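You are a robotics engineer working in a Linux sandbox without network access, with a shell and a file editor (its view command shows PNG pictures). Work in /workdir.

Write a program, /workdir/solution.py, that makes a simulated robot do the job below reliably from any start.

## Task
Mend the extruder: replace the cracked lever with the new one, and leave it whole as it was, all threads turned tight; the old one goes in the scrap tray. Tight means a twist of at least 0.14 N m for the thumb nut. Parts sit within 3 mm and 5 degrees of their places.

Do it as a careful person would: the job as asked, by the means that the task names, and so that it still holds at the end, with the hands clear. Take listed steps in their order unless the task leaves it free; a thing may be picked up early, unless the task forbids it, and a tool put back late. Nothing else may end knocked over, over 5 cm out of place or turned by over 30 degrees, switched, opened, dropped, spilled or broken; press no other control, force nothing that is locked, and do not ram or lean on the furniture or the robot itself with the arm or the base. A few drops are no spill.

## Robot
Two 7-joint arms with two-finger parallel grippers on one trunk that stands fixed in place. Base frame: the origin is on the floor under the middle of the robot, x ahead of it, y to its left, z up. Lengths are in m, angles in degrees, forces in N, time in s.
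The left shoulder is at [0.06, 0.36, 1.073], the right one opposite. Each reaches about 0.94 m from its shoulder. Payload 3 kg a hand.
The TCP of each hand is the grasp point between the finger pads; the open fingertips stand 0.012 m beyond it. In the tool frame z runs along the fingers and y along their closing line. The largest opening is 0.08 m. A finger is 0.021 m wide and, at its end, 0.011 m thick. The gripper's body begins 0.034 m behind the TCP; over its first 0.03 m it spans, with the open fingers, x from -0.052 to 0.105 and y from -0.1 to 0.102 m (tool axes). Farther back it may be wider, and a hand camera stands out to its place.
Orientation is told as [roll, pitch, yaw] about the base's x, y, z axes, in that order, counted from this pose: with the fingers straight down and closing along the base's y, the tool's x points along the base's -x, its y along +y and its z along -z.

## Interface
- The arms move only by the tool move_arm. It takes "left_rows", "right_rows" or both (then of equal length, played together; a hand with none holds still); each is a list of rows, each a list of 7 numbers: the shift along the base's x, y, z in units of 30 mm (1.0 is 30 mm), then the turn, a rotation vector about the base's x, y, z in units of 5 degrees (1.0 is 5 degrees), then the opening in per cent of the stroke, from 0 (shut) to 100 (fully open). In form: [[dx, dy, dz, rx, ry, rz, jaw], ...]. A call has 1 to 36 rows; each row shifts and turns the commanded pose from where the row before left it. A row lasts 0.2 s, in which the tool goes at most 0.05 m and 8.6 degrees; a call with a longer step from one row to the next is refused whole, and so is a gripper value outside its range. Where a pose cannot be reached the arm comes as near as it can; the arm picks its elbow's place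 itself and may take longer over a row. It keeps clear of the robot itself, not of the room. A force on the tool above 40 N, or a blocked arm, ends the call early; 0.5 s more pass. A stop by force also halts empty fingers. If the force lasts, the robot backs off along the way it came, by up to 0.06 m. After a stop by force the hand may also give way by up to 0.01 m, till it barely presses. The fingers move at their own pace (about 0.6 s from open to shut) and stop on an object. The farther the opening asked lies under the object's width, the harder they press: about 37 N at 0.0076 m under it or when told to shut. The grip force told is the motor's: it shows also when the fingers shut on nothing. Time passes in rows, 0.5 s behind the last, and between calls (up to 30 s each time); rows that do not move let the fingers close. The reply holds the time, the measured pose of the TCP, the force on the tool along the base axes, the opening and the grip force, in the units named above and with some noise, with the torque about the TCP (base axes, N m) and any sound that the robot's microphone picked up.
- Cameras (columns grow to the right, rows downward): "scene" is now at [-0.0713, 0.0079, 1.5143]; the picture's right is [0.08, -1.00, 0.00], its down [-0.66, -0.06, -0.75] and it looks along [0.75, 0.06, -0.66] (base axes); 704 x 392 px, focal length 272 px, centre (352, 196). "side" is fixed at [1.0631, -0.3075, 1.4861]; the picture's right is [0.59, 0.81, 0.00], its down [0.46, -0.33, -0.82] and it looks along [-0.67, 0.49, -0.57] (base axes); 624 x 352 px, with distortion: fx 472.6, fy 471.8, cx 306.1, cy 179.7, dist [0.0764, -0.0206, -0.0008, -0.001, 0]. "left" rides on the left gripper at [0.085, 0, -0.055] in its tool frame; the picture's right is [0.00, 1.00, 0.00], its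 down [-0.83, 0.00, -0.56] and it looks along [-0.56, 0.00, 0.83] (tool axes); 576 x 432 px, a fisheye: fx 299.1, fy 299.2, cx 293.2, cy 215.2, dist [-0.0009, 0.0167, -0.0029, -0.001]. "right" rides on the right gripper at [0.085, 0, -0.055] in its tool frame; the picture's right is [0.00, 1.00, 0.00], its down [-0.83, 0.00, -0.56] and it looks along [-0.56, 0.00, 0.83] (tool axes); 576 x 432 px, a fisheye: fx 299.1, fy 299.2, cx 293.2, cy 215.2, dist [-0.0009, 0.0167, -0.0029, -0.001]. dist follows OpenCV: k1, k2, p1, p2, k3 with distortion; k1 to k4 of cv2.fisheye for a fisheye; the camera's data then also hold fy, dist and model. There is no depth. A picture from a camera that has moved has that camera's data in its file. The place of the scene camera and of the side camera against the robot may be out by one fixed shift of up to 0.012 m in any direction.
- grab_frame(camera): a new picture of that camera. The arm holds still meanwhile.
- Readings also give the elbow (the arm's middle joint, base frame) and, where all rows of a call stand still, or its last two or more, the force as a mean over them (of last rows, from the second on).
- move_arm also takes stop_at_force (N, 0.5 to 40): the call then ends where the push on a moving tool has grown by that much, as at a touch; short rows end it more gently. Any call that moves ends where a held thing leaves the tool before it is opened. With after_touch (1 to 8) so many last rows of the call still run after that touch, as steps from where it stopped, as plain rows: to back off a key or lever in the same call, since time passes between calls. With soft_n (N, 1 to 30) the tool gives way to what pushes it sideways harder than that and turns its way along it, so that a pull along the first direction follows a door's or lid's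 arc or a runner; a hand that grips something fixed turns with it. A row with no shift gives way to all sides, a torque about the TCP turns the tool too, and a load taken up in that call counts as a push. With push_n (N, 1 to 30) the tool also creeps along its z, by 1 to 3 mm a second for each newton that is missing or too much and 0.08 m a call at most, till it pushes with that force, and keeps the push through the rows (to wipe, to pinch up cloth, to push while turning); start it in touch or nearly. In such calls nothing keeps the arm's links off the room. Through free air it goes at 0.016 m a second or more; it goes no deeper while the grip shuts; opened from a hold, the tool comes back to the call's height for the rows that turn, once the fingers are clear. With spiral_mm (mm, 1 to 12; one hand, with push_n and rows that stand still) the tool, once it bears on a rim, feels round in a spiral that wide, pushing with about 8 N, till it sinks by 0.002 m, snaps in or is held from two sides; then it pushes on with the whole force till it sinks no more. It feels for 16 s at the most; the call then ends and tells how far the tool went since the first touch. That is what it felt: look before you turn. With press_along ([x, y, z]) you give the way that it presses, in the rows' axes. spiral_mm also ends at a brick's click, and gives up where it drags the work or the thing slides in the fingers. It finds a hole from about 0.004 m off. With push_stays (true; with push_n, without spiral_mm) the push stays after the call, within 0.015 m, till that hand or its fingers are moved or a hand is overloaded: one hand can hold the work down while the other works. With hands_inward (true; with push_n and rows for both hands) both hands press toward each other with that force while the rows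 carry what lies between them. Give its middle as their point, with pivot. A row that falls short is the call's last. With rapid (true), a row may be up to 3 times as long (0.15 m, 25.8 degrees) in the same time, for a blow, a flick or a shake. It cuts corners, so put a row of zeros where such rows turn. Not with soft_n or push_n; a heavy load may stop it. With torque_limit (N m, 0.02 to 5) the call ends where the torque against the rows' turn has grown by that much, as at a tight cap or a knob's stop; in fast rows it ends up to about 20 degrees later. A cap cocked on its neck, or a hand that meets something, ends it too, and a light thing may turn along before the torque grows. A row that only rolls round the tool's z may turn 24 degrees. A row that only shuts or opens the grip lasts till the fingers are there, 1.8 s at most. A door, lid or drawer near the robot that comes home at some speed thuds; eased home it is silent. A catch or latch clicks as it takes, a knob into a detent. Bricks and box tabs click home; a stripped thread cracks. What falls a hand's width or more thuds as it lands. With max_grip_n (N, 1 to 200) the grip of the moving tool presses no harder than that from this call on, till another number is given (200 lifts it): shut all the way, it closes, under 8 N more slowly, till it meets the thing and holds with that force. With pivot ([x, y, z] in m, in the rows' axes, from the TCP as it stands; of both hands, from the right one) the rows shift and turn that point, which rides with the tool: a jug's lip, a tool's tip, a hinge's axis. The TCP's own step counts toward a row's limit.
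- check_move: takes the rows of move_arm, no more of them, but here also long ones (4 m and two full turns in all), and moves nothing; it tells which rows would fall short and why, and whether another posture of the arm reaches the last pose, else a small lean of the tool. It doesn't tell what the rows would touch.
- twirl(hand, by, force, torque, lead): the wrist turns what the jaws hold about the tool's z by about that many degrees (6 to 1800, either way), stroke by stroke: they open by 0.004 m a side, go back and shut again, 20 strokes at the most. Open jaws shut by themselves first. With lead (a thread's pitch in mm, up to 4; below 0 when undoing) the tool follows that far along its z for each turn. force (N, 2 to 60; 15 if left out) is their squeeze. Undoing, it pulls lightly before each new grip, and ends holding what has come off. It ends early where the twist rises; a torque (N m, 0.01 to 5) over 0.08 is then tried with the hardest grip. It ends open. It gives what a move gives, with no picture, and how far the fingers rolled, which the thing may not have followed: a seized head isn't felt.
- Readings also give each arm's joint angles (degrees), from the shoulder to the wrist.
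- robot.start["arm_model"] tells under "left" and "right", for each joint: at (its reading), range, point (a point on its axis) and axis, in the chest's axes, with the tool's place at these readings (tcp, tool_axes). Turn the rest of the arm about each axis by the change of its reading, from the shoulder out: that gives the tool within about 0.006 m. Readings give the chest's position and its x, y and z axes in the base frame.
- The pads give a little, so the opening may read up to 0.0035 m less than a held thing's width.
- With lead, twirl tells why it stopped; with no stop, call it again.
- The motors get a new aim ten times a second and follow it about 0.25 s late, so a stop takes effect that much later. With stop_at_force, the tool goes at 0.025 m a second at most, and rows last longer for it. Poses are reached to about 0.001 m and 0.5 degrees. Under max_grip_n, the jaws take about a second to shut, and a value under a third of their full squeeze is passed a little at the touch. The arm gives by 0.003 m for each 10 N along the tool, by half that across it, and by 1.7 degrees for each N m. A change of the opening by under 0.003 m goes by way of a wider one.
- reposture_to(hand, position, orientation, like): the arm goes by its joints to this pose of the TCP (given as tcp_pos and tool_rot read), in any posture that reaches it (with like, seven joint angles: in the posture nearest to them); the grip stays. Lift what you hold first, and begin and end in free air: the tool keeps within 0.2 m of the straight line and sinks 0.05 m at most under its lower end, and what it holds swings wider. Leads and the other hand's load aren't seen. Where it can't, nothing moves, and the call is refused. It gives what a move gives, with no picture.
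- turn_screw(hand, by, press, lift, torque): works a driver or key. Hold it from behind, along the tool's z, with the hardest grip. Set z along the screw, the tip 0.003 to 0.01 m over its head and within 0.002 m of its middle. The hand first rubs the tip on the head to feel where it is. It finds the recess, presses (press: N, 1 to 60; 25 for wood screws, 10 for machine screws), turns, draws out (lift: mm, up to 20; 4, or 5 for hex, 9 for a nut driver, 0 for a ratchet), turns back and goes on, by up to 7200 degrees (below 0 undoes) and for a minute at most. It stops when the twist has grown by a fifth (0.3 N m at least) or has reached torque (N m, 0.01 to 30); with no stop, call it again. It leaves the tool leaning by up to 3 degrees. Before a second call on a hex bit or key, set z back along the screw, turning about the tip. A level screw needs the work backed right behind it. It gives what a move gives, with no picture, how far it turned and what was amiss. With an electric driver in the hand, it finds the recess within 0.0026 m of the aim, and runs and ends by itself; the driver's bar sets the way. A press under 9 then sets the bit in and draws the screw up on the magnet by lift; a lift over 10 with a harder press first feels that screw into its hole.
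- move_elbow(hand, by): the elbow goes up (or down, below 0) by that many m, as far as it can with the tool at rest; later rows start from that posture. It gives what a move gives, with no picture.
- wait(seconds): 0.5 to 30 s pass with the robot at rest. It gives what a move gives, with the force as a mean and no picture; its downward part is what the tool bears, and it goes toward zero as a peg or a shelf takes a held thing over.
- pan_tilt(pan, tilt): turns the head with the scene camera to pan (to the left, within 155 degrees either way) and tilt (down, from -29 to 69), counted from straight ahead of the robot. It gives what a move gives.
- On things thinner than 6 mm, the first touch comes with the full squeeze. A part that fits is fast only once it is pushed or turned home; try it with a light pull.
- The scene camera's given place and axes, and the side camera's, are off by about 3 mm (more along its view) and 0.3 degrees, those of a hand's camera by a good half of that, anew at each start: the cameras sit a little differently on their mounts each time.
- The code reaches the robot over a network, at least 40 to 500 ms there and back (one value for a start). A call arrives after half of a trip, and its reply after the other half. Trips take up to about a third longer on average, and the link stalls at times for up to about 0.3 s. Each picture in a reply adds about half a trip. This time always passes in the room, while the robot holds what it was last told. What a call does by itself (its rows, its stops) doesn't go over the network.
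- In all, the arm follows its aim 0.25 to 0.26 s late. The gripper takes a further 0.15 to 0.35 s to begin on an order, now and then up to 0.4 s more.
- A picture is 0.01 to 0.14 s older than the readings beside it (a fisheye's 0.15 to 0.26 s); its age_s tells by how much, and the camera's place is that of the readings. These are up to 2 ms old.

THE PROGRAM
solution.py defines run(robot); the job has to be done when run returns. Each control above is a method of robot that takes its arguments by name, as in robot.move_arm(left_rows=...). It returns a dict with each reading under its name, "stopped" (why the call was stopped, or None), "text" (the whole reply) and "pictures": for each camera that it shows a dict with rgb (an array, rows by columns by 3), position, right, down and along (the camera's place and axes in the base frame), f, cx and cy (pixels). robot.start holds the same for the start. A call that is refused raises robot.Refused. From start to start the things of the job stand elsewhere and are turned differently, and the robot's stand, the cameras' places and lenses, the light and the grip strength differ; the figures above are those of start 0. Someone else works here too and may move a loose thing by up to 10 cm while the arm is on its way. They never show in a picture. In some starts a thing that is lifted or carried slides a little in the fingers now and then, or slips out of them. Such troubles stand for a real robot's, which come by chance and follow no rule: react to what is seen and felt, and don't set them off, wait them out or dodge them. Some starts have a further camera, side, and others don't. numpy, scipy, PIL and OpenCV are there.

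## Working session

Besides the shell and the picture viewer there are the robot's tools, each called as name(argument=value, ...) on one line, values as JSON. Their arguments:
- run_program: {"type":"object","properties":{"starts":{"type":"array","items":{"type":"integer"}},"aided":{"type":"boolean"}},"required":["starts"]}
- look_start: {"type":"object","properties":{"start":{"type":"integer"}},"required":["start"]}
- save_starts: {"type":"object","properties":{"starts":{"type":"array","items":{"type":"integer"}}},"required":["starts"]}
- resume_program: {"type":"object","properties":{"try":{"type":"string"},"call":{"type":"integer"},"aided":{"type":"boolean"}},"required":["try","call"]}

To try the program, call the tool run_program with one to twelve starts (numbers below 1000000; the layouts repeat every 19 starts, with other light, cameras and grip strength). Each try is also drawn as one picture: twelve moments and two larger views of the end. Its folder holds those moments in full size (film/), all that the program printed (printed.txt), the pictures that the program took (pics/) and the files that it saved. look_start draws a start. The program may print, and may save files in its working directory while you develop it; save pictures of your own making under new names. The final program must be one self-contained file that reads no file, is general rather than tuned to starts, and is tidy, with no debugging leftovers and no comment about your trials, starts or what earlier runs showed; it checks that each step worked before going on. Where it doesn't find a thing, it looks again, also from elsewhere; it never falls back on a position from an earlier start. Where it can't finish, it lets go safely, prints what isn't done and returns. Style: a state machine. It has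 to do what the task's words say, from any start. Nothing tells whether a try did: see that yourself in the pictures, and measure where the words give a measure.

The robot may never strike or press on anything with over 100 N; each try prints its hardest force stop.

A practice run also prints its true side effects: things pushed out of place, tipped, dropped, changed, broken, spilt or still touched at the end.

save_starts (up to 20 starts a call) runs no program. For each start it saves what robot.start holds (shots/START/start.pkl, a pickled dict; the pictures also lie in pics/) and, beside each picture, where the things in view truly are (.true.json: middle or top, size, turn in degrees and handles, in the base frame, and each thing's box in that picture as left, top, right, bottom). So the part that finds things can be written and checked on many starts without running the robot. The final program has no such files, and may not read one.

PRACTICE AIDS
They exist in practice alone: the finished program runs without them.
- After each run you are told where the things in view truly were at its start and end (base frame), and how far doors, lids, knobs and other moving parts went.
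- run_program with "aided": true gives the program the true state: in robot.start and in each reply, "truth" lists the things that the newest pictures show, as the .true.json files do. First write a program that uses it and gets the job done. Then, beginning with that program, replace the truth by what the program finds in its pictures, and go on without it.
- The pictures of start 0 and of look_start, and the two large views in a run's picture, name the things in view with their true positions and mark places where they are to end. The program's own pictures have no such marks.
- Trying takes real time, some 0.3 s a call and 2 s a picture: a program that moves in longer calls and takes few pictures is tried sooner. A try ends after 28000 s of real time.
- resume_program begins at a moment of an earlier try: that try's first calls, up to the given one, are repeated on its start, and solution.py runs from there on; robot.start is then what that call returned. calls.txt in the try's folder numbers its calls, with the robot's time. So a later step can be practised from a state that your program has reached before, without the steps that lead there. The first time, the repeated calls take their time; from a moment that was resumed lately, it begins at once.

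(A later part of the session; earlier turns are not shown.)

```bash
cd /workdir && wc -l runs/009_start0/printed.txt && cut -c1-260 runs/009_start0/printed.txt | head -130
```

```text
937 runs/009_start0/printed.txt
#1 6.1 R go<park<use n8 d[-122.2 -267.8   64.8] r0 | [ 390.  -398.9 1252.2] [0.0, 0.0, 0.0] F[0.1, 0.4, -0.5] T0.02 g80.2/0 j3 -11 j7 2
#2 8.3 L go<travel<view n8 d[ 103.   -240.44 -166.13] r30 | [ 682.    89.9 1026.9] [0.0, 0.1, 29.9] F[-0.5, -0.1, -0.4] T-0.01 g80.2/0 j3 10 j7 56
#4  L look<view<calibrate
      TRUE new lever ((0.526, -0.016, 0.906), -168.0, 0)
      TRUE extruder cover ((0.666, 0.083, 0.975), -135.0, 0)
      TRUE thumb nut ((0.676, 0.116, 0.979), -135.0, 0)
      TRUE thumb nut ((0.634, 0.074, 0.979), -135.0, 0)
      TRUE cracked lever ((0.663, 0.061, 0.96), -135.0, 0)
      TRUE scrap tray ((0.617, -0.061, 0.911), -132.0, 0)
#5 10.3 L go<rise<travel n1 d[0.   0.   5.05] r0 | [ 682.9   91.1 1031.1] [0.0, 0.1, 29.9] F[0.5, -0.2, 0.5] T-0.02 g80.2/0 j3 10 j7 56
#6 13.1 L go<travel<view n11 d[-18.79 -43.46  11.45] r-69 | [ 665.7   46.9 1041.6] [20.1, 0.0, -40.0] F[0.4, 0.6, 0.1] T-0.01 g80.2/0 j3 15 j7 6
#8  L look<view<calibrate
#9 16.6 L go<travel<view n8 d[  0.58  -8.18 -15.19] r-45 | [ 666.2   39.4 1026.2] [-0.4, 20.2, -90.3] F[-0.5, -0.4, -0.7] T0.01 g80.2/0 j3 22 j7 -48
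#11  L look<view<calibrate
#12 18.6 L go<rise<travel n1 d[0.   0.   5.65] r0 | [ 666.3   38.4 1031.3] [-0.2, 20.1, -90.1] F[0.0, -0.8, 0.1] T0.02 g80.2/0 j3 22 j7 -48
#13 21.3 L go<travel<view n10 d[-9.36 10.51 11.25] r-65 | [ 657.7   50.7 1042.8] [-19.8, 0.0, -159.8] F[0.5, 0.7, -0.6] T-0.03 g80.2/0 j3 32 j7 -118
#15  L look<view<calibrate
#16 24.1 L go<travel<view n5 d[-11.22  31.46 -17.03] r-20 | [ 645.8   81.5 1025.1] [-0.3, 0.2, -180.0] F[0.1, 0.2, 0.2] T0.0 g80.2/0 j3 43 j7 -142
#18  L look<view<calibrate
   calibrated left q 0.81 mount [0.57 1.2  0.41 0.02 0.05 0.02] extruder [ 666.06   83.47  899.98   -0.     -0.   -134.97] from [ 666.38   81.46  897.37   -0.     -0.   -135.16]
Look over the bench
#19 27.8 L go<travel<view n3 d[ 39.96  -1.7  104.78] r-10 | [ 686.4   80.7 1131.2] [0.4, -0.2, 169.6] F[0.1, -0.2, -1.4] T0.02 g80.2/0 j3 44 j7 -156
#21  L look<view<survey
#22 32.4 L go<travel<view n14 d[-23.41  22.97  -1.22] r110 | [ 661.6  102.1 1129.7] [0.0, 0.1, -79.6] F[0.2, 0.1, 0.1] T0.0 g80.2/0 j3 28 j7 -51
#24  L look<view<survey
#25 37.0 L go<travel<view n14 d[-12.96 -28.53   0.38] r110 | [ 649.5   73.8 1128.7] [-0.1, -0.3, 29.9] F[-0.1, 0.1, -1.0] T0.01 g80.2/0 j3 16 j7 59
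#27  L look<view<survey
   fit recognise<survey<survey orange q 0.93 at [526.15 -15.86 905.74] yaw -167.4 lean 0.0 moved [-0.32  0.17 -0.21 -0.   -0.02  0.06]
   fit recognise<survey<survey orange q 0.83 at [526.95 -20.08 905.77] yaw -167.4 lean 180.0 moved [-0.22  0.23 -0.19 -0.01 -0.04  0.02]
   fit recognise<survey<survey orange q 0.93 at [526.18 -15.86 905.74] yaw -167.4 lean 0.0 moved [-0.31 -0.57 -0.22 -0.   -0.03 -0.24]
   fit recognise<survey<survey orange q 0.83 at [526.96 -20.08 905.77] yaw -167.4 lean 180.0 moved [-0.33 -0.55 -0.19 -0.01 -0.04 -0.21]
   fit recognise<survey<survey red q 0.76 at [616.43 -62.1  909.31] yaw 48.6 lean 0.1 moved [ 1.27 -0.15  0.46 -0.08 -0.06  0.17]
   fit recognise<survey<survey red q 0.76 at [616.41 -62.18 909.19] yaw 48.5 lean 0.1 moved [ 2.07 -0.78  0.44 -0.1  -0.04  6.29]
   fit recognise<survey<survey red q 0.76 at [616.43 -62.17 909.22] yaw 48.6 lean 0.1 moved [-0.39  0.68  0.44 -0.1  -0.04  0.2 ]
   fit recognise<survey<survey red q 0.75 at [616.41 -62.23 909.15] yaw 48.5 lean 0.1 moved [-1.15  1.48  0.43 -0.1  -0.03  2.07]
   fit recognise<survey<survey red q 0.76 at [616.42 -62.16 909.22] yaw 48.6 lean 0.1 moved [-1.68 -1.28  0.48 -0.09 -0.06  0.09]
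   fit recognise<survey<survey red q 0.75 at [616.4  -62.25 909.1 ] yaw 48.6 lean 0.1 moved [-2.32 -1.07  0.45 -0.11 -0.03  0.81]
Undo the thumb nuts
#28 48.1 L go<travel<reach_for_nut n29 d[  26.14   41.8  -103.42] r-237 | [ 675.9  115.4 1024.3] [0.0, 0.1, 153.1] F[-0.7, -0.4, 0.0] T-0.01 g27.5/0 j3 46 j7 -171
#29 49.1 L go<travel<reach_for_nut n2 d[  0.04   0.6  -19.32] r-0 | [ 676.1  115.2 1005. ] [0.0, 0.1, 153.4] F[0.0, 0.2, -0.2] T0.01 g27.5/0 j3 46 j7 -170
#30 50.5 L go<reach_for_nut<unscrew n4 d[ -0.16   0.8  -18.02] r-0 | [675.6 116.3 985.9] [0.3, -0.3, 152.9] F[-0.2, -0.7, -0.7] T0.03 g27.5/0 j3 45 j7 -171
#31 51.3 L shift<regrip<unscrew n1 d[ 0.34 -0.3   1.08] r0 | [675.3 116.1 987.9] [0.3, -0.3, 152.9] F[-0.4, -0.8, 0.5] T0.0 g27.5/0 j3 45 j7 -171
#32 52.2 L shift<set_fingers<regrip n1 d[0. 0. 0.] r0 | [675.5 116.2 987.9] [0.3, -0.3, 152.9] F[0.21, 0.15, 0.33] T0.0 g19.2/37 j3 45 j7 -171
#33 53.0 L shift<unscrew<undo_nuts n1 d[0.  0.  1.5] r0 | [675.5 116.2 987.9] [0.3, -0.3, 152.9] F[-0.5, 2.6, -3.9] T-0.02 g19.2/37 j3 45 j7 -171
#34 56.6 L roll<stroke<unscrew n15 d[ 0. -0.  0.] r274 | [676.3 116.3 988.4] [0.1, -0.4, 66.3] F[-0.11, 0.79, -3.83] T0.01 g19.2/37 j3 2 j7 89
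#35 57.4 L shift<unscrew<undo_nuts n1 d[ 0.   0.  -0.9] r0 | [676.3 116.3 988.4] [0.1, -0.4, 66.3] F[3.1, -0.7, -2.8] T0.03 g19.2/37 j3 2 j7 89
#36 59.0 L shift<set_fingers<regrip n1 d[0. 0. 0.] r0 | [676.3 116.3 988.5] [0.1, -0.4, 66.3] F[-0.09, -0.09, -0.5] T0.0 g24.9/0 j3 2 j7 89
#37 61.7 L roll<regrip<unscrew n11 d[0. 0. 0.] r-252 | [676.3 115.9 989. ] [-0.1, -0.1, 174.0] F[-0.1, -0.3, 0.4] T0.01 g24.9/0 j3 38 j7 -152
#38 62.5 L shift<regrip<unscrew n1 d[-0.36  0.1  -1.45] r0 | [675.  115.7 987.3] [-0.1, -0.2, 174.5] F[-0.9, 1.3, 0.5] T-0.01 g24.9/0 j3 38 j7 -151
#39 63.7 L shift<set_fingers<regrip n1 d[0. 0. 0.] r0 | [675.5 116.1 987.3] [-0.1, -0.1, 174.6] F[-0.13, 0.25, -0.01] T-0.01 g18.8/37 j3 38 j7 -151
#40 64.5 L shift<unscrew<undo_nuts n1 d[0.  0.  1.5] r0 | [675.5 116.1 987.3] [-0.1, -0.1, 174.6] F[-1.6, 2.7, -1.8] T0.01 g18.8/37 j3 38 j7 -151
#41 67.8 L roll<stroke<unscrew n14 d[ 0. -0.  0.] r254 | [676.2 116.6 987.8] [0.0, -0.4, 69.1] F[2.76, 1.48, -2.84] T0.01 g18.8/37 j3 -1 j7 91
#42 68.6 L shift<unscrew<undo_nuts n1 d[ 0.   0.  -0.9] r0 | [676.2 116.6 987.8] [0.0, -0.4, 69.0] F[-0.9, 2.8, -1.3] T0.02 g18.8/37 j3 -1 j7 91
#43 70.1 L shift<set_fingers<regrip n1 d[0. 0. 0.] r0 | [676.2 116.2 988.2] [0.0, -0.4, 68.5] F[-0.32, 0.73, 0.06] T-0.01 g24.9/0 j3 -1 j7 90
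#44 72.9 L roll<regrip<unscrew n11 d[ 0. -0.  0.] r-252 | [675.5 115.3 988.5] [0.0, 0.0, 176.0] F[-0.6, 0.4, -1.0] T-0.01 g24.9/0 j3 39 j7 -150
#45 73.6 L shift<regrip<unscrew n1 d[ 0.44  0.7  -0.41] r0 | [675.4 116.6 988.1] [0.0, -0.1, 176.6] F[0.0, 1.0, -0.3] T0.01 g24.9/0 j3 39 j7 -149
#46 74.8 L shift<set_fingers<regrip n1 d[0. 0. 0.] r0 | [675.5 115.9 988.1] [0.1, -0.1, 176.6] F[0.58, -1.0, 0.09] T-0.05 g19.0/37 j3 39 j7 -149
#47 75.6 L shift<unscrew<undo_nuts n1 d[0.  0.  1.5] r0 | [675.5 115.9 988.1] [0.1, -0.1, 176.6] F[0.9, -3.7, -2.5] T-0.02 g19.0/37 j3 39 j7 -149
#48 79.0 L roll<stroke<unscrew n14 d[0. 0. 0.] r252 | [676.2 116.5 988.7] [-0.1, -0.4, 69.1] F[1.04, -0.65, 0.16] T0.02 g19.0/37 j3 -0 j7 91
#49 80.3 L shift<pull<unscrew n4 d[0. 0. 3.] r0 | [676.2 116.5 988.7] [-0.1, -0.4, 69.1] F[0.98, -0.62, -6.17] T0.01 g19.0/37 j3 -0 j7 91
#50 81.1 L shift<unscrew<undo_nuts n1 d[ 0.   0.  -3.9] r0 | [676.2 116.5 988.7] [-0.1, -0.4, 69.0] F[-0.9, -1.7, -0.6] T0.0 g19.0/37 j3 -0 j7 91
#51 82.3 L shift<set_fingers<regrip n1 d[0. 0. 0.] r0 | [676.4 117.5 987.8] [-0.1, -0.4, 69.0] F[-0.5, -0.88, -0.23] T0.0 g25.3/0 j3 -0 j7 91
#52 85.1 L roll<regrip<unscrew n11 d[ 0. -0.  0.] r-252 | [676.8 117.2 987.8] [-0.2, -0.1, 176.4] F[0.1, 0.1, -0.3] T0.0 g25.3/0 j3 39 j7 -149
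#53 85.8 L shift<regrip<unscrew n1 d[-0.86 -1.2   0.82] r0 | [675.3 115.7 989.1] [-0.2, -0.1, 177.0] F[0.1, -0.8, 0.5] T-0.01 g25.3/0 j3 39 j7 -149
#54 87.0 L shift<set_fingers<regrip n1 d[0. 0. 0.] r0 | [675.2 116.  989. ] [-0.2, -0.1, 177.0] F[-0.06, 0.21, 0.15] T0.01 g19.2/37 j3 39 j7 -149
#55 87.8 L shift<unscrew<undo_nuts n1 d[0.  0.  1.5] r0 | [675.2 116.  989. ] [-0.2, -0.1, 177.0] F[-0.6, 0.3, -2.7] T0.05 g19.2/37 j3 39 j7 -149
#56 91.2 L roll<stroke<unscrew n14 d[ 0. -0.  0.] r252 | [676.2 116.6 989.6] [-0.1, -0.4, 69.1] F[2.28, 2.09, -2.86] T0.03 g19.2/37 j3 0 j7 91
#57 92.0 L shift<unscrew<undo_nuts n1 d[ 0.   0.  -0.9] r0 | [676.2 116.6 989.6] [-0.1, -0.4, 69.1] F[2.0, 2.1, -3.3] T0.01 g19.2/37 j3 0 j7 91
#58 93.8 L shift<set_fingers<regrip n1 d[0. 0. 0.] r0 | [676.3 116.6 989.6] [-0.1, -0.4, 69.2] F[0.02, 0.18, -0.26] T0.0 g25.0/0 j3 0 j7 91
#59 96.6 L roll<regrip<unscrew n11 d[ 0. -0.  0.] r-252 | [675.1 116.4 989.4] [0.0, -0.2, 176.2] F[0.0, 0.2, -0.2] T0.02 g25.0/0 j3 37 j7 -150
#60 97.4 L shift<regrip<unscrew n1 d[ 0.84 -0.4  -0.24] r0 | [676.2 115.4 989.3] [0.1, -0.3, 176.8] F[0.6, 0.1, -0.2] T0.03 g25.0/0 j3 37 j7 -150
#61 98.6 L shift<set_fingers<regrip n1 d[0. 0. 0.] r0 | [676.2 115.9 989.3] [0.0, -0.3, 176.8] F[-0.49, 1.22, 0.3] T0.0 g19.0/38 j3 37 j7 -150
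#62 99.4 L shift<unscrew<undo_nuts n1 d[0.  0.  1.5] r0 | [676.3 115.9 989.3] [0.0, -0.3, 176.8] F[0.1, 2.0, -2.1] T-0.04 g19.0/37 j3 37 j7 -150
#63 102.7 L roll<stroke<unscrew n14 d[0. 0. 0.] r253 | [675.9 115.7 989.9] [-0.2, -0.4, 69.5] F[2.6, 3.05, -0.51] T0.04 g19.0/37 j3 -2 j7 91
#64 104.1 L shift<pull<unscrew n4 d[0. 0. 3.] r0 | [675.9 115.7 989.9] [-0.1, -0.4, 69.5] F[4.11, 2.11, -5.81] T0.02 g19.0/37 j3 -2 j7 91
#65 104.9 L shift<unscrew<undo_nuts n1 d[ 0.   0.  -3.9] r0 | [675.9 115.7 989.9] [-0.1, -0.4, 69.5] F[2.3, 2.3, -1.0] T0.01 g19.0/37 j3 -2 j7 91
#66 106.4 L shift<set_fingers<regrip n1 d[0. 0. 0.] r0 | [675.2 114.6 989.9] [0.3, -0.2, 69.5] F[0.63, 0.59, 0.12] T0.0 g25.1/0 j3 -1 j7 91
#67 109.1 L roll<regrip<unscrew n11 d[ 0. -0.  0.] r-252 | [675.3 114.  989.4] [0.0, -0.1, 177.1] F[0.3, 0.4, 0.1] T0.02 g25.1/0 j3 38 j7 -149
#68 109.9 L shift<regrip<unscrew n1 d[0.64 2.   0.29] r0 | [676.1 116.9 989.3] [0.0, -0.1, 177.4] F[0.3, -0.1, 0.5] T-0.01 g25.1/0 j3 38 j7 -149
#69 110.9 L shift<set_fingers<regrip n1 d[0. 0. 0.] r0 | [676.  116.1 989.3] [0.1, 0.0, 177.4] F[0.28, -2.04, -0.04] T-0.02 g18.9/37 j3 38 j7 -149
#70 111.7 L shift<unscrew<undo_nuts n1 d[0.  0.  1.5] r0 | [676.  116.1 989.3] [0.1, -0.1, 177.4] F[2.0, -3.8, -3.9] T-0.02 g18.9/37 j3 38 j7 -149
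#71 115.0 L roll<stroke<unscrew n14 d[ 0. -0.  0.] r252 | [676.4 117.1 991.7] [-0.1, -0.1, 69.3] F[0.04, -0.29, -0.13] T-0.03 g18.9/37 j3 -1 j7 91
#72 116.4 L shift<pull<unscrew n4 d[0. 0. 3.] r0 | [677.3 117.4 995. ] [-0.1, -0.1, 69.2] F[0.12, -0.05, -0.27] T-0.01 g18.9/37 j3 -1 j7 91
#73 117.6 L shift<unscrew<undo_nuts n3 d[ 0.  0. 12.] r0 | [ 676.3  118.3 1006.9] [-0.1, -0.1, 69.2] F[-0.3, -0.4, 0.7] T0.02 g18.9/37 j3 -1 j7 90
   plan stopover thumb nut 0.6s cost 1.9 left grip [ 0.    0.   13.61] lean [ 0. -0.  0.] yaw 0 -> uv [-117.62  -43.54    6.  ] 45
#74 119.0 L go<rise<travel n1 d[ 0.    0.   18.08] r0 | [ 675.8  116.8 1025.1] [-0.1, -0.1, 69.2] F[-0.3, 0.3, 1.0] T0.02 g18.9/37 j3 -1 j7 91
#75 123.6 L go<travel<hover n20 d[42.58 80.66 -0.12] r-159 | [ 718.5  197.3 1025.1] [0.0, -0.2, -89.7] F[0.5, 0.2, 0.7] T0.02 g18.9/37 j3 18 j7 -71
#76 125.3 L go<travel<hover n6 d[ -0.12   0.16 -86.52] r-0 | [718.6 196.5 940. ] [0.1, -0.2, -90.1] F[0.7, -0.2, 0.0] T0.01 g18.9/37 j3 17 j7 -70
#78  L look<check_hold<hover
      TRUE thumb nut ((0.719, 0.197, 0.932), 162.0, 0)
   fit check_hold<hover<carry_out grey q 0.69 at [718.68 197.29 932.09] yaw -90.1 lean 0.1 moved [ 0.9   0.08  0.2  -0.    0.09  0.  ]
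   fit check_hold<hover<carry_out grey q 0.82 at [718.69 194.55 930.14] yaw -90.1 lean 0.8 moved [-1.95  0.1   2.16 -0.01  0.96 -0.01]
   plan stopover thumb nut 0.6s cost 1.9 left grip [-1.98 -0.1  15.73] lean [-0.01 -0.96  0.  ] yaw -0 -> uv [-117.62  -43.54    6.  ] 75
#79 128.5 L go<rise<travel n3 d[ 0.    0.   85.08] r0 | [ 715.   197.5 1021.8] [-0.1, -0.2, -90.1] F[-0.5, 0.1, -1.3] T0.01 g18.9/37 j3 18 j7 -71
#80 129.9 L go<travel<hover n4 d[2.3  1.63 3.18] r30 | [ 719.5  199.1 1026.6] [0.2, -0.7, -60.4] F[0.7, 0.7, -0.9] T-0.02 g18.9/37 j3 14 j7 -43
#81 131.7 L go<travel<hover n6 d[ -2.2    0.03 -85.89] r0 | [719.2 198.5 941.3] [0.3, -0.7, -60.0] F[-0.9, -1.1, -0.5] T-0.01 g18.9/37 j3 13 j7 -42
#83  L look<check_hold<hover
      TRUE thumb nut ((0.719, 0.199, 0.934), -168.0, 0)
   fit check_hold<hover<carry_out grey q 0.79 at [720.52 196.11 931.71] yaw -60.0 lean 0.3 moved [-0.87 -0.23 -0.04  0.02 -0.03  0.02]
   fit check_hold<hover<carry_out grey q 0.80 at [720.5  196.14 931.75] yaw -60.0 lean 0.4 moved [-0.73 -0.23 -0.06  0.05 -0.66  0.04]
#84 134.9 L put<carry_out<set_aside n6 d[ -2.13   1.4  -20.75] r0 | [716.2 200.  927.1] [-0.2, -1.3, -59.7] F[0.3, 2.3, 0.3] T-0.07 g18.9/37 j3 13 j7 -42 STOP stopped in row 6 (left hand): the force on the tool changed by as much as was asked; the commanded po
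      TRUE thumb nut ((0.716, 0.201, 0.92), -167.0, 1)
Setback (undo the thumb nuts): the thumb nut does not come to rest there
Recover
#85 136.1 L go<rise<recover n3 d[ 0.    0.   97.88] r0 | [ 716.1  201.2 1024.8] [0.0, -1.1, -59.5] F[-0.3, -0.5, 0.2] T0.0 g18.9/37 j3 14 j7 -43
Undo the thumb nuts
   plan stopover thumb nut 0.1s cost 2.1 left grip [-2.85  0.13 15.68] lean [ 0.01 -0.93  0.  ] yaw 0 -> uv [108.64 -66.3    6.  ] 105
#86 137.9 L go<travel<hover n6 d[-176.13 -146.2     0.18] r30 | [ 540.1   55.9 1023.8] [-0.2, -0.9, -30.1] F[0.6, 0.4, -0.5] T-0.01 g18.9/37 j3 19 j7 4
#87 139.7 L go<travel<hover n6 d[ -0.13  -0.9  -83.15] r0 | [540.6  52.9 941. ] [-0.3, -1.0, -30.3] F[-0.1, -1.1, -0.4] T-0.03 g18.9/37 j3 18 j7 6
#89  L look<check_hold<hover
      TRUE thumb nut ((0.54, 0.054, 0.933), -138.0, 0)
   fit check_hold<hover<carry_out grey q 0.71 at [542.85  51.96 931.14] yaw -30.3 lean 0.3 moved [ 0.35  0.33  0.08 -0.02  0.02 -0.05]
   fit check_hold<hover<carry_out grey q 0.71 at [543.68  51.48 930.55] yaw -30.2 lean 0.5 moved [-0.53  0.33  0.71 -0.07 -0.4  -0.09]
#90 142.8 L put<carry_out<set_aside n6 d[ -0.49   1.44 -20.16] r0 | [539.5  54.2 920.3] [0.1, -0.7, -29.8] F[-0.9, -0.6, -0.2] T0.0 g18.9/37 j3 17 j7 8
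#91 145.3 L shift<put<carry_out n9 d[  0.   0. -10.] r0 | [539.   54.7 913.6] [0.1, -0.7, -29.8] F[-0.4, 0.2, 0.2] T0.0 g18.9/37 j3 17 j7 8 STOP stopped in row 9 (left hand): the force on the tool changed by as much as was asked; the commanded pose now li
      TRUE thumb nut ((0.539, 0.055, 0.906), -138.0, 0)
#92 146.4 L shift<set_fingers<let_go n1 d[0. 0. 0.] r0 | [539.   54.7 913.5] [0.4, -1.1, -29.8] F[0.05, 0.01, -0.05] T0.03 g24.8/0 j3 17 j7 8
#93 147.8 L shift<let_go<put n4 d[ 0.  0. 28.] r0 | [539.1  54.1 942.5] [0.4, -1.1, -29.8] F[-0.4, -0.3, -0.2] T0.0 g24.8/0 j3 18 j7 7
#95  L look<put<carry_out
      TRUE thumb nut ((0.538, 0.055, 0.906), -138.0, 0)
   fit recognise<sight<put grey q 0.81 at [538.35  55.56 905.94] yaw -29.7 lean 0.0 moved [-2.88  1.87 -0.04 -0.    0.01  0.33]
#96 150.4 L go<rise<travel n3 d[ 0.    0.   82.68] r0 | [ 540.6   52.9 1026.4] [0.6, -0.9, -29.8] F[0.7, 0.1, 0.1] T-0.03 g33.1/0 j3 18 j7 5
#97 155.4 L go<travel<reach_for_nut n22 d[92.94 20.65 -1.42] r-177 | [ 632.5   74.  1021.4] [-0.3, 0.0, 152.7] F[-0.6, 0.2, -1.3] T-0.01 g26.8/0 j3 32 j7 -172
#98 156.3 L go<travel<reach_for_nut n2 d[  1.04  -0.45 -16.42] r0 | [ 633.5   73.6 1006. ] [0.0, 0.0, 153.3] F[-0.2, -0.9, -0.3] T-0.01 g26.8/0 j3 32 j7 -172
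#99 157.7 L go<reach_for_nut<unscrew n4 d[  0.04  -0.05 -19.02] r-0 | [634.2  72.6 986.2] [0.0, 0.0, 153.3] F[-0.1, 0.0, 0.4] T-0.03 g26.8/0 j3 31 j7 -171
#100 158.5 L shift<regrip<unscrew n1 d[-0.66  0.95  0.78] r0 | [633.8  74.2 987.4] [0.0, 0.0, 153.3] F[0.5, -0.4, 0.3] T0.0 g26.8/0 j3 31 j7 -171
#101 159.7 L shift<set_fingers<regrip n1 d[0. 0. 0.] r0 | [633.4  73.7 987.5] [0.1, 0.0, 153.3] F[-0.53, -0.66, 0.21] T-0.04 g19.3/37 j3 31 j7 -171
#102 160.4 L shift<unscrew<undo_nuts n1 d[0.  0.  1.5] r0 | [633.4  73.7 987.5] [0.1, 0.0, 153.3] F[0.2, -1.3, -2.3] T0.01 g19.3/37 j3 31 j7 -171
#103 164.0 L roll<stroke<unscrew n15 d[ 0. -0.  0.] r274 | [633.7  73.7 988.3] [0.0, -0.3, 67.3] F[8.01, -4.52, -4.02] T-0.02 g19.1/37 j3 -5 j7 93
#104 164.8 L shift<unscrew<undo_nuts n1 d[ 0.   0.  -0.9] r0 | [633.7  73.7 988.3] [0.0, -0.3, 67.3] F[7.0, -4.4, -0.9] T0.0 g19.1/36 j3 -5 j7 93
```

View /workdir/runs/009_start0/film.png

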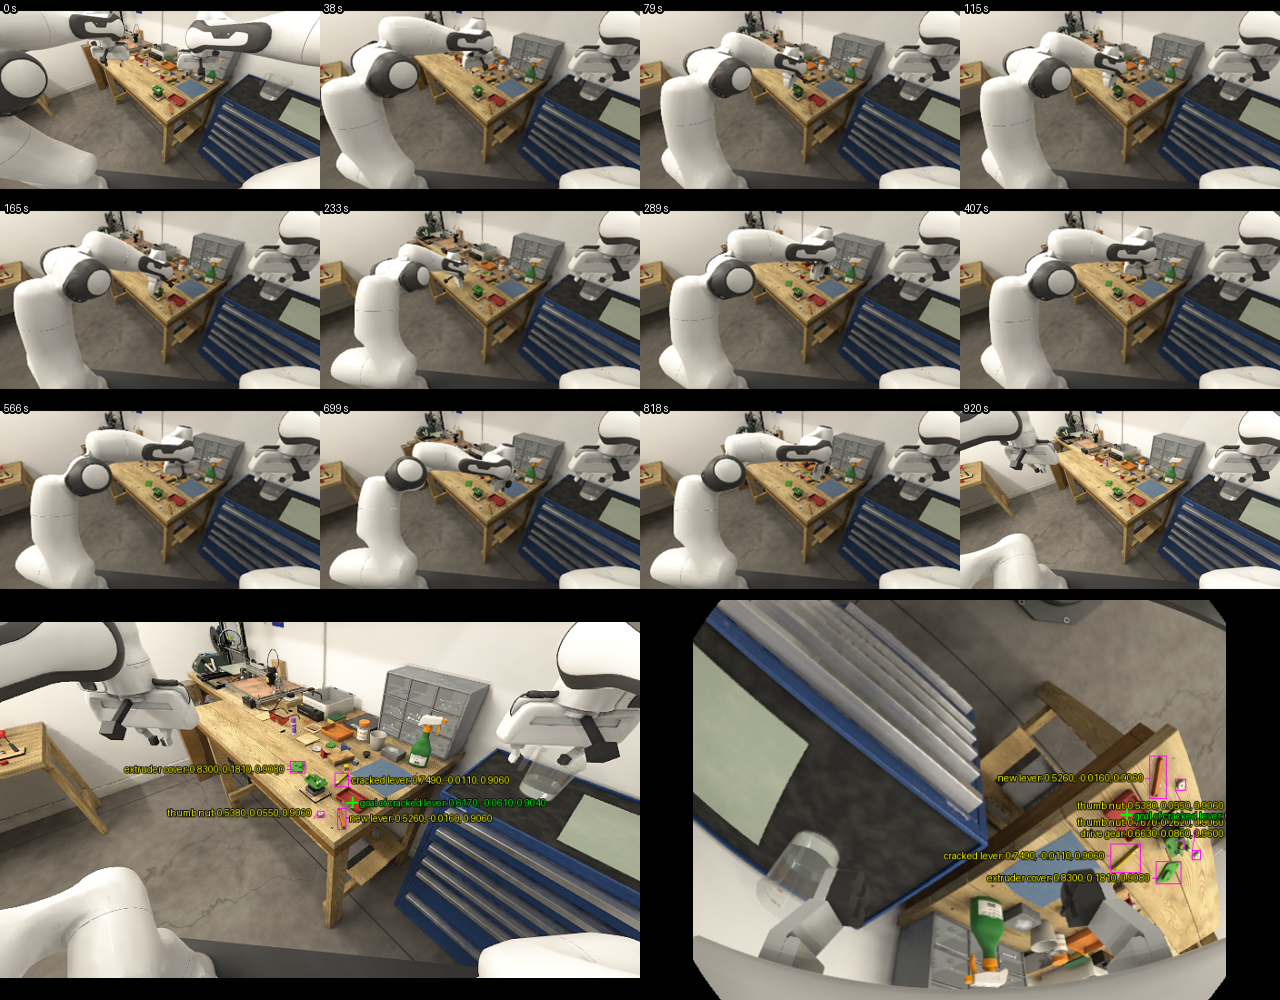

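```bash
cd /workdir && cut -c1-230 runs/009_start0/printed.txt | sed -n 165,300p
```

```text
#139 222.0 L shift<pull<unscrew n4 d[0. 0. 3.] r0 | [633.5  73.  994.9] [-0.1, 0.1, 67.4] F[0.27, -0.02, 0.0] T-0.02 g18.8/37 j3 -2 j7 93
#140 223.2 L shift<unscrew<undo_nuts n3 d[ 0.  0. 12.] r0 | [ 633.4   72.9 1007.1] [-0.1, 0.1, 67.4] F[0.1, -0.8, -0.2] T0.01 g18.8/37 j3 -2 j7 93
   plan stopover thumb nut 0.5s cost 3.3 left grip [ 0.    0.   14.88] lean [ 0. -0.  0.] yaw 0 -> uv [-196.82  -54.81    6.  ] 75
#141 224.5 L go<rise<travel n1 d[ 0.    0.   17.88] r0 | [ 633.8   73.  1024.7] [-0.1, 0.1, 67.4] F[0.1, -0.1, 0.2] T-0.03 g18.8/37 j3 -2 j7 94
#142 228.3 L go<travel<hover n16 d[132.58 188.46   0.28] r-127 | [ 764.8  261.9 1024.3] [0.1, 0.0, -59.8] F[0.1, 0.1, -0.7] T0.04 g18.8/37 j3 10 j7 -49
#143 230.0 L go<travel<hover n6 d[  1.58  -0.44 -84.44] r-0 | [767.2 261.3 939.6] [0.1, 0.0, -60.2] F[-1.0, 0.6, -0.4] T0.01 g18.8/37 j3 9 j7 -49
#145  L look<check_hold<hover
      TRUE extruder cover ((0.667, 0.083, 0.975), -135.0, 0)
      TRUE thumb nut ((0.767, 0.262, 0.931), -168.0, 0)
   fit check_hold<hover<carry_out grey q 0.75 at [766.92 261.94 930.48] yaw -60.2 lean 0.1 moved [ 0.68  0.08  0.14 -0.01  0.06  0.  ]
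   fit check_hold<hover<carry_out grey q 0.81 at [768.11 259.97 928.86] yaw -60.2 lean 0.4 moved [-1.66  0.13  1.76 -0.02  0.4   0.  ]
#146 233.0 L put<carry_out<set_aside n5 d[ -0.55  -0.47 -19.5 ] r0 | [767.1 261.2 919.6] [0.1, 0.1, -60.2] F[0.6, 0.4, 0.6] T0.0 g18.8/37 j3 9 j7 -49
#147 235.0 L shift<put<carry_out n9 d[  0.   0. -10.] r0 | [767.7 261.2 914.9] [0.0, 0.0, -60.2] F[0.0, 0.1, 0.7] T0.01 g18.8/37 j3 9 j7 -48 STOP stopped in row 7 (left hand): the force on the tool changed by as much as was asked;
      TRUE thumb nut ((0.767, 0.262, 0.906), -168.0, 0)
#148 236.1 L shift<set_fingers<let_go n1 d[0. 0. 0.] r0 | [767.7 261.2 914.9] [0.0, 0.0, -60.2] F[0.12, 0.16, 0.03] T0.04 g25.4/0 j3 9 j7 -48
#149 237.5 L shift<let_go<put n4 d[ 0.  0. 28.] r0 | [767.5 260.8 942.4] [0.1, 0.0, -60.2] F[-0.2, -0.8, -0.2] T-0.02 g25.4/0 j3 9 j7 -49
#151  L look<put<carry_out
   fit recognise<sight<put grey q 0.79 at [767.29 262.42 905.99] yaw -60.0 lean 0.0 moved [-0.13  0.58  0.01 -0.02 -0.   -0.01]
Lift off the cover
   plan stopover cover 0.7s cost 7.8 left grip [ 2.92 14.   22.31] lean [ 0. 15. -0.] yaw 0 -> uv [-185.45   47.01    8.4 ] -45
#152 241.2 L go<rise<travel n3 d[ 0.    0.   82.88] r0 | [ 768.2  260.9 1025.6] [-0.1, 0.0, -60.2] F[0.0, 0.1, -0.7] T-0.02 g23.1/0 j3 10 j7 -49
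#153 244.0 L go<travel<take n11 d[ -94.3  -189.39   -0.62] r-74 | [ 672.4   71.9 1024.4] [0.1, 14.9, -134.8] F[0.3, -0.6, 0.3] T0.05 g23.1/0 j3 21 j7 -92
#154 244.8 L go<travel<take n1 d[ 1.5  -0.39 -7.11] r-0 | [ 673.9   71.  1016.9] [0.1, 14.8, -134.7] F[1.0, 0.0, -0.4] T0.03 g23.1/0 j3 21 j7 -92
#156  L look<take<carry_out
   fit recognise<sight<take green q 0.95 at [667.1   83.01 975.24] yaw -135.0 lean 0.1 moved [ 1.04 -0.47 -0.14  0.08 -0.05  0.01]
#157 247.9 L go<take<carry_out n6 d[  1.03  -0.37 -27.96] r-0 | [675.5  71.1 988.5] [-0.4, 15.1, -135.3] F[-0.7, 0.3, -0.3] T0.01 g23.1/0 j3 20 j7 -91
#158 249.1 L shift<set_fingers<take n1 d[0. 0. 0.] r0 | [675.2  71.2 988.7] [0.0, 15.5, -135.2] F[-0.31, -0.03, 0.0] T-0.01 g10.9/37 j3 20 j7 -91
#159 251.1 L shift<take<carry_out n7 d[ 0.  0. 20.] r0 | [ 675.1   71.6 1009.6] [0.0, 15.5, -135.2] F[-0.4, 0.6, -0.8] T0.01 g10.9/37 j3 20 j7 -92
   plan stopover cover 0.4s cost 6.8 left grip [ 2.47 14.   21.67] lean [ 0. 15. -0.] yaw 0 -> uv [-185.45   47.01    8.4 ] -45
#160 252.3 L go<rise<travel n1 d[ 0.    0.   17.38] r0 | [ 675.4   70.8 1026.7] [0.0, 15.5, -135.2] F[0.5, 0.3, -1.3] T0.0 g10.9/37 j3 21 j7 -93
#161 254.3 L go<travel<hover n7 d[152.51  96.66  -0.05] r-45 | [ 825.4  165.6 1026.8] [0.1, 14.6, 179.9] F[0.8, -1.1, 0.1] T0.05 g10.9/37 j3 26 j7 -154
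#162 256.0 L go<travel<hover n6 d[  2.51   1.86 -80.15] r0 | [829.4 169.4 945.9] [0.0, 15.0, 180.0] F[0.0, 0.3, -0.9] T0.01 g10.9/36 j3 24 j7 -152
#164  L look<check_hold<hover
      TRUE extruder cover ((0.831, 0.183, 0.933), -180.0, 1)
   fit check_hold<hover<carry_out green q 0.83 at [831.55 183.47 932.98] yaw -179.9 lean 0.4 moved [-0.1   0.13 -0.    0.   -0.38 -0.15]
   fit check_hold<hover<carry_out green q 0.82 at [831.57 183.44 932.94] yaw -179.7 lean 0.7 moved [ 0.03  0.18  0.07  0.11 -0.73 -0.28]
#165 259.2 L put<carry_out<set_aside n5 d[ -1.29  -2.01 -19.63] r-0 | [828.8 167.1 926.5] [-0.1, 15.5, 180.0] F[0.2, 0.2, -0.2] T0.01 g10.9/37 j3 24 j7 -151
#166 261.1 L shift<put<carry_out n9 d[  0.   0. -10.] r0 | [828.3 166.3 922. ] [-0.1, 15.5, -180.0] F[-0.7, 0.2, 0.2] T0.03 g10.9/37 j3 23 j7 -150 STOP stopped in row 7 (left hand): the force on the tool changed by as much as was 
      TRUE extruder cover ((0.83, 0.18, 0.909), -180.0, 0)
#167 262.3 L shift<set_fingers<let_go n1 d[0. 0. 0.] r0 | [828.  167.3 921.6] [-0.1, 15.5, -180.0] F[-0.19, 0.18, 0.05] T0.01 g17.7/0 j3 23 j7 -150
#168 263.7 L shift<let_go<put n4 d[ 0.  0. 28.] r0 | [828.5 166.6 950.6] [-0.1, 15.5, -180.0] F[-0.1, 0.5, -0.8] T-0.03 g17.7/0 j3 24 j7 -151
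#170  L look<put<carry_out
      TRUE extruder cover ((0.83, 0.181, 0.908), -180.0, 0)
   fit recognise<sight<put green q 0.98 at [830.34 181.42 908.34] yaw -179.7 lean 0.1 moved [-0.34  1.22 -0.04 -0.01  0.08  0.31]
Put the cracked lever in the scrap tray
   plan direct cracked lever 0.1s cost 0.5 left grip [72.5  0.  13. ] lean [ 0. -0.  0.] yaw 0 -> uv [136.25  65.5    6.57] 4
#171 266.5 L go<rise<travel n2 d[ 0.    0.   74.38] r0 | [ 829.   167.9 1025.1] [-0.1, 15.5, -180.0] F[0.4, -0.5, -0.8] T0.0 g21.7/0 j3 26 j7 -154
#172 268.9 L go<travel<take n8 d[-188.72 -131.47   -0.12] r44 | [ 639.2   35.8 1023.4] [-0.1, 0.0, -134.9] F[0.6, 0.1, -0.3] T0.0 g21.7/0 j3 27 j7 -98
#173 269.9 L go<travel<take n2 d[  1.08   0.63 -28.42] r-0 | [641.4  37.2 995.5] [-0.1, 0.1, -134.9] F[-0.5, -0.5, 0.2] T0.03 g21.7/0 j3 26 j7 -98
#175  L look<take<carry_out
   fit recognise<sight<take yellow q 0.76 at [662.53  61.64 959.98] yaw -134.9 lean 0.1 moved [-0.56 -0.67  0.    0.07 -0.07  0.06]
#176 272.0 L go<take<carry_out n1 d[-1.66 -1.47 -0.58] r-0 | [640.4  35.  995.4] [-0.1, 0.1, -134.9] F[-0.1, 0.0, -0.5] T0.0 g21.7/0 j3 26 j7 -98
#177 273.8 L go<take<carry_out n6 d[ -0.66   0.73 -28.48] r-0 | [638.6  35.  966.9] [-0.1, 0.1, -134.9] F[-0.5, 0.5, 0.1] T0.01 g21.7/0 j3 26 j7 -97
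#178 274.7 L shift<align<take n2 d[1.14 0.73 0.  ] r0 | [639.5  36.4 966.9] [-0.1, 0.1, -134.9] F[0.1, -0.7, -0.4] T-0.02 g21.7/0 j3 26 j7 -97
#179 275.7 L shift<align<take n2 d[ 0.24 -0.67  0.  ] r0 | [639.5  36.3 966.9] [-0.1, 0.1, -134.9] F[-0.4, -0.1, 0.1] T0.01 g21.7/0 j3 26 j7 -97
#180 276.7 L shift<align<take n2 d[ 0.24 -0.57  0.  ] r0 | [639.4  35.3 967.2] [-0.1, 0.1, -134.9] F[-0.4, 0.2, -0.4] T0.03 g21.7/0 j3 26 j7 -97
#181 277.8 L shift<set_fingers<take n1 d[0. 0. 0.] r0 | [639.4  35.3 967.2] [-0.1, 0.1, -134.9] F[-0.11, -0.12, -0.09] T-0.04 g9.7/37 j3 26 j7 -97
#182 279.8 L shift<take<carry_out n7 d[ 0.  0. 20.] r0 | [640.4  35.5 986.8] [-0.1, 0.1, -134.9] F[0.6, 0.2, 0.0] T-0.01 g9.7/37 j3 26 j7 -97
   plan direct cracked lever 0.0s cost 0.3 left grip [73.05  0.   13.28] lean [ 0. -0.  0.] yaw 0 -> uv [136.25  65.5    6.57] 4
#183 280.6 L go<rise<travel n1 d[ 0.    0.   38.18] r0 | [ 639.5   35.  1026.2] [0.1, 0.1, -134.9] F[0.5, 0.5, -0.9] T-0.02 g9.7/37 j3 27 j7 -98
#184 282.0 L go<travel<hover n4 d[ -44.93 -121.85   -1.22] r3 | [ 596.3  -87.5 1024.7] [0.1, 0.1, -131.7] F[-0.3, -0.3, -0.9] T-0.01 g9.7/37 j3 28 j7 -83
#185 283.8 L go<travel<hover n6 d[ -1.73   0.65 -75.85] r0 | [594.4 -85.8 948.2] [0.1, 0.0, -131.7] F[0.2, 0.3, 0.6] T0.03 g9.7/37 j3 26 j7 -82
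#187  L look<check_hold<hover
      TRUE cracked lever ((0.616, -0.059, 0.941), -131.0, 0)
   fit check_hold<hover<scrap_old_lever yellow q 0.77 at [616.24 -58.36 940.88] yaw -131.5 lean 0.4 moved [-0.21  0.36 -0.15  0.01  0.35 -0.18]
   fit check_hold<hover<scrap_old_lever yellow q 0.77 at [616.27 -58.33 941.  ] yaw -131.5 lean 0.6 moved [-0.19  0.37 -0.12  0.04  0.58 -0.19]
   fit recognise<sight<scrap_old_lever red q 0.52 at [618.3 -61.  909.4] yaw 48.3 lean 0.1 moved [ 1.86  1.1   0.09 -0.02 -0.01 -0.22]
   fit recognise<sight<scrap_old_lever red q 0.37 at [618.3  -60.9  908.88] yaw 48.5 lean 0.0 moved [ 0.34 -1.34  0.05 -0.01  0.02 -2.13]
   fit recognise<sight<scrap_old_lever red q 0.08 at [621.54 -56.74 908.74] yaw 34.2 lean 0.0 moved [-0.02 -0.77  0.01 -0.    0.    1.79]
#188 286.6 L go<rise<travel n2 d[ 0.    0.   77.18] r0 | [ 594.3  -86.6 1026.3] [0.0, -0.1, -131.7] F[0.1, 0.5, -1.4] T-0.03 g9.7/36 j3 28 j7 -83
#189 287.8 L go<travel<view n3 d[22.13 24.5  73.68] r12 | [ 616.6  -62.2 1099.7] [0.2, -0.2, -119.8] F[-0.6, 0.3, -0.5] T-0.01 g9.7/37 j3 26 j7 -76
#191  L look<view<view_by_any_arm
      TRUE cracked lever ((0.632, -0.031, 1.092), -120.0, 0)
#192 292.9 L go<travel<view n16 d[0.03 0.4  0.48] r130 | [ 616.1  -61.3 1100.2] [-0.1, -0.1, 9.9] F[-0.3, 0.5, -0.2] T0.0 g9.7/37 j3 8 j7 49
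#194  L look<view<view_by_any_arm
      TRUE cracked lever ((0.582, -0.069, 1.093), 10.0, 0)
#195 295.3 L go<travel<view n2 d[-69.97  24.79  -0.02] r0 | [ 544.9  -36.2 1099.4] [0.0, 0.4, 10.3] F[-1.1, 0.3, -0.8] T0.03 g9.7/37 j3 9 j7 51
#197  L look<view<view_by_any_arm
      TRUE cracked lever ((0.511, -0.044, 1.093), 10.0, 0)
#198 298.2 L go<travel<view n4 d[111.4  -11.44 -65.65] r10 | [ 659.2  -48.7 1033.2] [0.3, -0.3, 19.9] F[-1.0, -0.2, 0.2] T0.01 g9.7/37 j3 6 j7 56
#200  L look<view<view_by_any_arm
      TRUE cracked lever ((0.626, -0.062, 1.026), 20.0, 0)
   fit recognise<sight<hunt red q 0.71 at [616.77 -60.16 909.05] yaw 48.7 lean 0.1 moved [-2.04  1.26  0.3  -0.07 -0.03  0.74]
   plan direct cracked lever 0.0s cost 0.3 left grip [72.84 -0.36 13.12] lean [ 0.01 -0.35  0.  ] yaw -0 -> uv [134.65  64.36   6.32] 4
#201 304.1 L go<travel<hover n19 d[-63.96 -35.77  -7.72] r-151 | [ 591.9  -84.3 1026.6] [-0.4, -0.3, -131.4] F[0.0, 0.1, -0.2] T0.03 g9.7/37 j3 31 j7 -82
#202 305.9 L go<travel<hover n6 d[  2.94  -0.27 -78.16] r-0 | [594.6 -83.9 948.4] [0.3, -0.2, -131.2] F[0.6, -1.4, 0.2] T0.03 g9.7/38 j3 29 j7 -81
#204  L look<check_hold<hover
      TRUE cracked lever ((0.616, -0.057, 0.941), -131.0, 0)
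   fit check_hold<hover<scrap_old_lever yellow q 0.78 at [616.26 -56.45 941.43] yaw -131.1 lean 0.5 moved [-0.09 -0.08 -0.14 -0.    0.22  0.13]
   fit check_hold<hover<scrap_old_lever yellow q 0.78 at [616.28 -56.44 941.52] yaw -131.2 lean 0.6 moved [-0.08 -0.08 -0.16 -0.01  0.33  0.13]
   fit recognise<sight<scrap_old_lever red q 0.45 at [618.41 -61.15 909.11] yaw 48.6 lean 0.1 moved [ 1.64 -0.98  0.06 -0.04  0.04 -0.13]
   fit recognise<sight<scrap_old_lever red q 0.53 at [616.18 -59.15 908.92] yaw 48.4 lean 0.0 moved [-1.3   1.    0.02 -0.02  0.02 -2.17]
   fit recognise<sight<scrap_old_lever red q 0.05 at [621.69 -56.24 908.68] yaw 30.7 lean 0.0 moved [ 0.63  0.45 -0.02  0.    0.    2.73]
#205 308.9 L go<rise<travel n2 d[ 0.    0.   76.78] r0 | [ 596.3  -84.9 1024.7] [0.3, -0.2, -131.2] F[0.7, -0.3, -0.5] T0.0 g9.7/37 j3 30 j7 -82
#206 310.1 L go<travel<view n3 d[20.47 24.74 75.28] r11 | [ 615.6  -59.8 1101.2] [0.2, 0.0, -120.1] F[-0.1, 0.7, -0.1] T-0.01 g9.7/37 j3 29 j7 -76
#208  L look<view<view_by_any_arm
      TRUE cracked lever ((0.632, -0.029, 1.094), -120.0, 0)
#209 315.4 L go<travel<view n16 d[ 1.27 -0.26 -1.42] r130 | [ 617.5  -59.7 1099.1] [-0.2, 0.2, 9.7] F[-0.4, 0.8, 0.0] T0.01 g9.7/36 j3 10 j7 49
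#211  L look<view<view_by_any_arm
      TRUE cracked lever ((0.584, -0.067, 1.092), 10.0, 0)
#212 317.9 L go<travel<view n2 d[-71.77  22.69   0.98] r-0 | [ 544.7  -36.1 1101.5] [-0.2, -0.2, 9.8] F[0.3, -0.7, 0.7] T0.0 g9.7/37 j3 12 j7 51
#214  L look<view<view_by_any_arm
      TRUE cracked lever ((0.511, -0.044, 1.094), 10.0, 0)
#215 320.7 L go<travel<view n4 d[111.58 -11.36 -67.42] r10 | [ 658.8  -48.3 1034.3] [-0.1, -0.2, 20.2] F[-0.8, -0.2, 0.6] T0.01 g9.7/37 j3 8 j7 57
#217  L look<view<view_by_any_arm
      TRUE cracked lever ((0.627, -0.062, 1.026), 20.0, 0)
   fit recognise<sight<hunt red q 0.73 at [616.54 -60.09 909.06] yaw 48.5 lean 0.1 moved [-2.15  0.95  0.28 -0.09 -0.01  0.55]
   plan direct cracked lever 0.0s cost 0.3 left grip [72.75 -0.28 12.99] lean [ 0.01 -0.57  0.  ] yaw -0 -> uv [134.76  64.15   6.33] 3
#218 326.6 L go<travel<hover n19 d[-63.85 -36.41  -8.52] r-152 | [ 592.3  -85.  1024.1] [0.3, -0.3, -131.7] F[-0.1, 1.5, -0.4] T-0.04 g9.7/37 j3 33 j7 -82
#219 328.4 L go<travel<hover n6 d[  2.35   0.59 -75.77] r0 | [594.2 -84.4 948.6] [-0.1, -0.7, -131.6] F[0.7, 0.2, 1.0] T-0.01 g9.7/38 j3 31 j7 -81
#221  L look<check_hold<hover
      TRUE cracked lever ((0.616, -0.056, 0.941), -132.0, 1)
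   fit check_hold<hover<scrap_old_lever yellow q 0.80 at [615.57 -56.13 941.52] yaw -131.5 lean 0.1 moved [ 0.55 -0.08 -0.06  0.    0.05 -0.04]
   fit check_hold<hover<scrap_old_lever yellow q 0.80 at [615.57 -56.13 941.54] yaw -131.5 lean 0.1 moved [ 0.55 -0.08 -0.06  0.02  0.07 -0.04]
   fit recognise<sight<scrap_old_lever red q 0.54 at [618.26 -61.18 909.12] yaw 48.4 lean 0.1 moved [ 1.72 -1.08  0.06 -0.03  0.   -0.17]
   fit recognise<sight<scrap_old_lever red q 0.54 at [615.81 -58.97 908.82] yaw 48.4 lean 0.0 moved [-0.09  0.11  0.02 -0.02  0.02 -0.3 ]
   fit recognise<sight<scrap_old_lever red q 0.06 at [620.6  -56.34 908.73] yaw 34.3 lean 0.0 moved [ 0.23 -0.06  0.02 -0.    0.01  2.77]
#222 331.4 L go<rise<travel n2 d[ 0.    0.   76.48] r0 | [ 594.6  -86.1 1025.1] [-0.2, -0.7, -131.6] F[0.1, 0.5, -0.6] T0.01 g9.7/38 j3 32 j7 -82
#223 332.6 L go<travel<view n3 d[21.94 26.01 74.88] r12 | [ 615.8  -58.3 1099.1] [0.0, -0.1, -120.0] F[0.0, 0.1, 0.1] T0.0 g9.7/37 j3 31 j7 -75
#225  L look<view<view_by_any_arm
      TRUE cracked lever ((0.632, -0.027, 1.092), -120.0, 0)
#226 337.7 L go<travel<view n16 d[ 0.74 -1.69  0.98] r130 | [ 617.4  -59.4 1102.3] [0.2, -0.1, 10.0] F[0.3, 1.2, -0.1] T0.0 g9.7/37 j3 12 j7 50
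#228  L look<view<view_by_any_arm
      TRUE cracked lever ((0.583, -0.067, 1.095), 10.0, 0)
#229 340.8 L go<travel<view n2 d[-71.37  22.69  -2.32] r0 | [ 547.1  -38.1 1100.4] [0.1, 0.1, 10.3] F[-1.2, -1.2, -0.3] T-0.04 g9.7/37 j3 13 j7 52
#231  L look<view<view_by_any_arm
      TRUE cracked lever ((0.513, -0.046, 1.094), 10.0, 0)
#232 344.5 L go<travel<view n4 d[109.56  -9.16 -66.62] r10 | [ 654.6  -45.6 1032.9] [0.0, 0.1, 19.8] F[-0.9, 1.1, -0.4] T-0.01 g9.7/37 j3 9 j7 57
#234  L look<view<view_by_any_arm
      TRUE cracked lever ((0.622, -0.059, 1.026), 20.0, 0)
   fit recognise<sight<hunt red q 0.75 at [616.56 -60.08 909.07] yaw 48.4 lean 0.1 moved [-2.52  0.86  0.29 -0.07 -0.03  0.16]
   plan direct cracked lever 0.0s cost 0.3 left grip [73.3  -0.2  12.93] lean [ 0.01 -0.62  0.  ] yaw -0 -> uv [134.73  64.16   6.34] 3
#235 350.2 L go<travel<hover n19 d[-60.21 -39.21  -7.72] r-152 | [ 594.   -85.6 1026.1] [-0.1, -0.8, -131.0] F[0.1, -0.1, 0.1] T0.02 g9.7/37 j3 36 j7 -80
#236 352.0 L go<travel<hover n6 d[  0.29   0.79 -77.83] r-1 | [593.7 -84.8 947.1] [-0.1, -0.8, -132.0] F[0.5, 0.0, 0.9] T0.03 g9.7/36 j3 34 j7 -80
#238  L look<check_hold<hover
      TRUE cracked lever ((0.616, -0.058, 0.94), -132.0, 1)
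```

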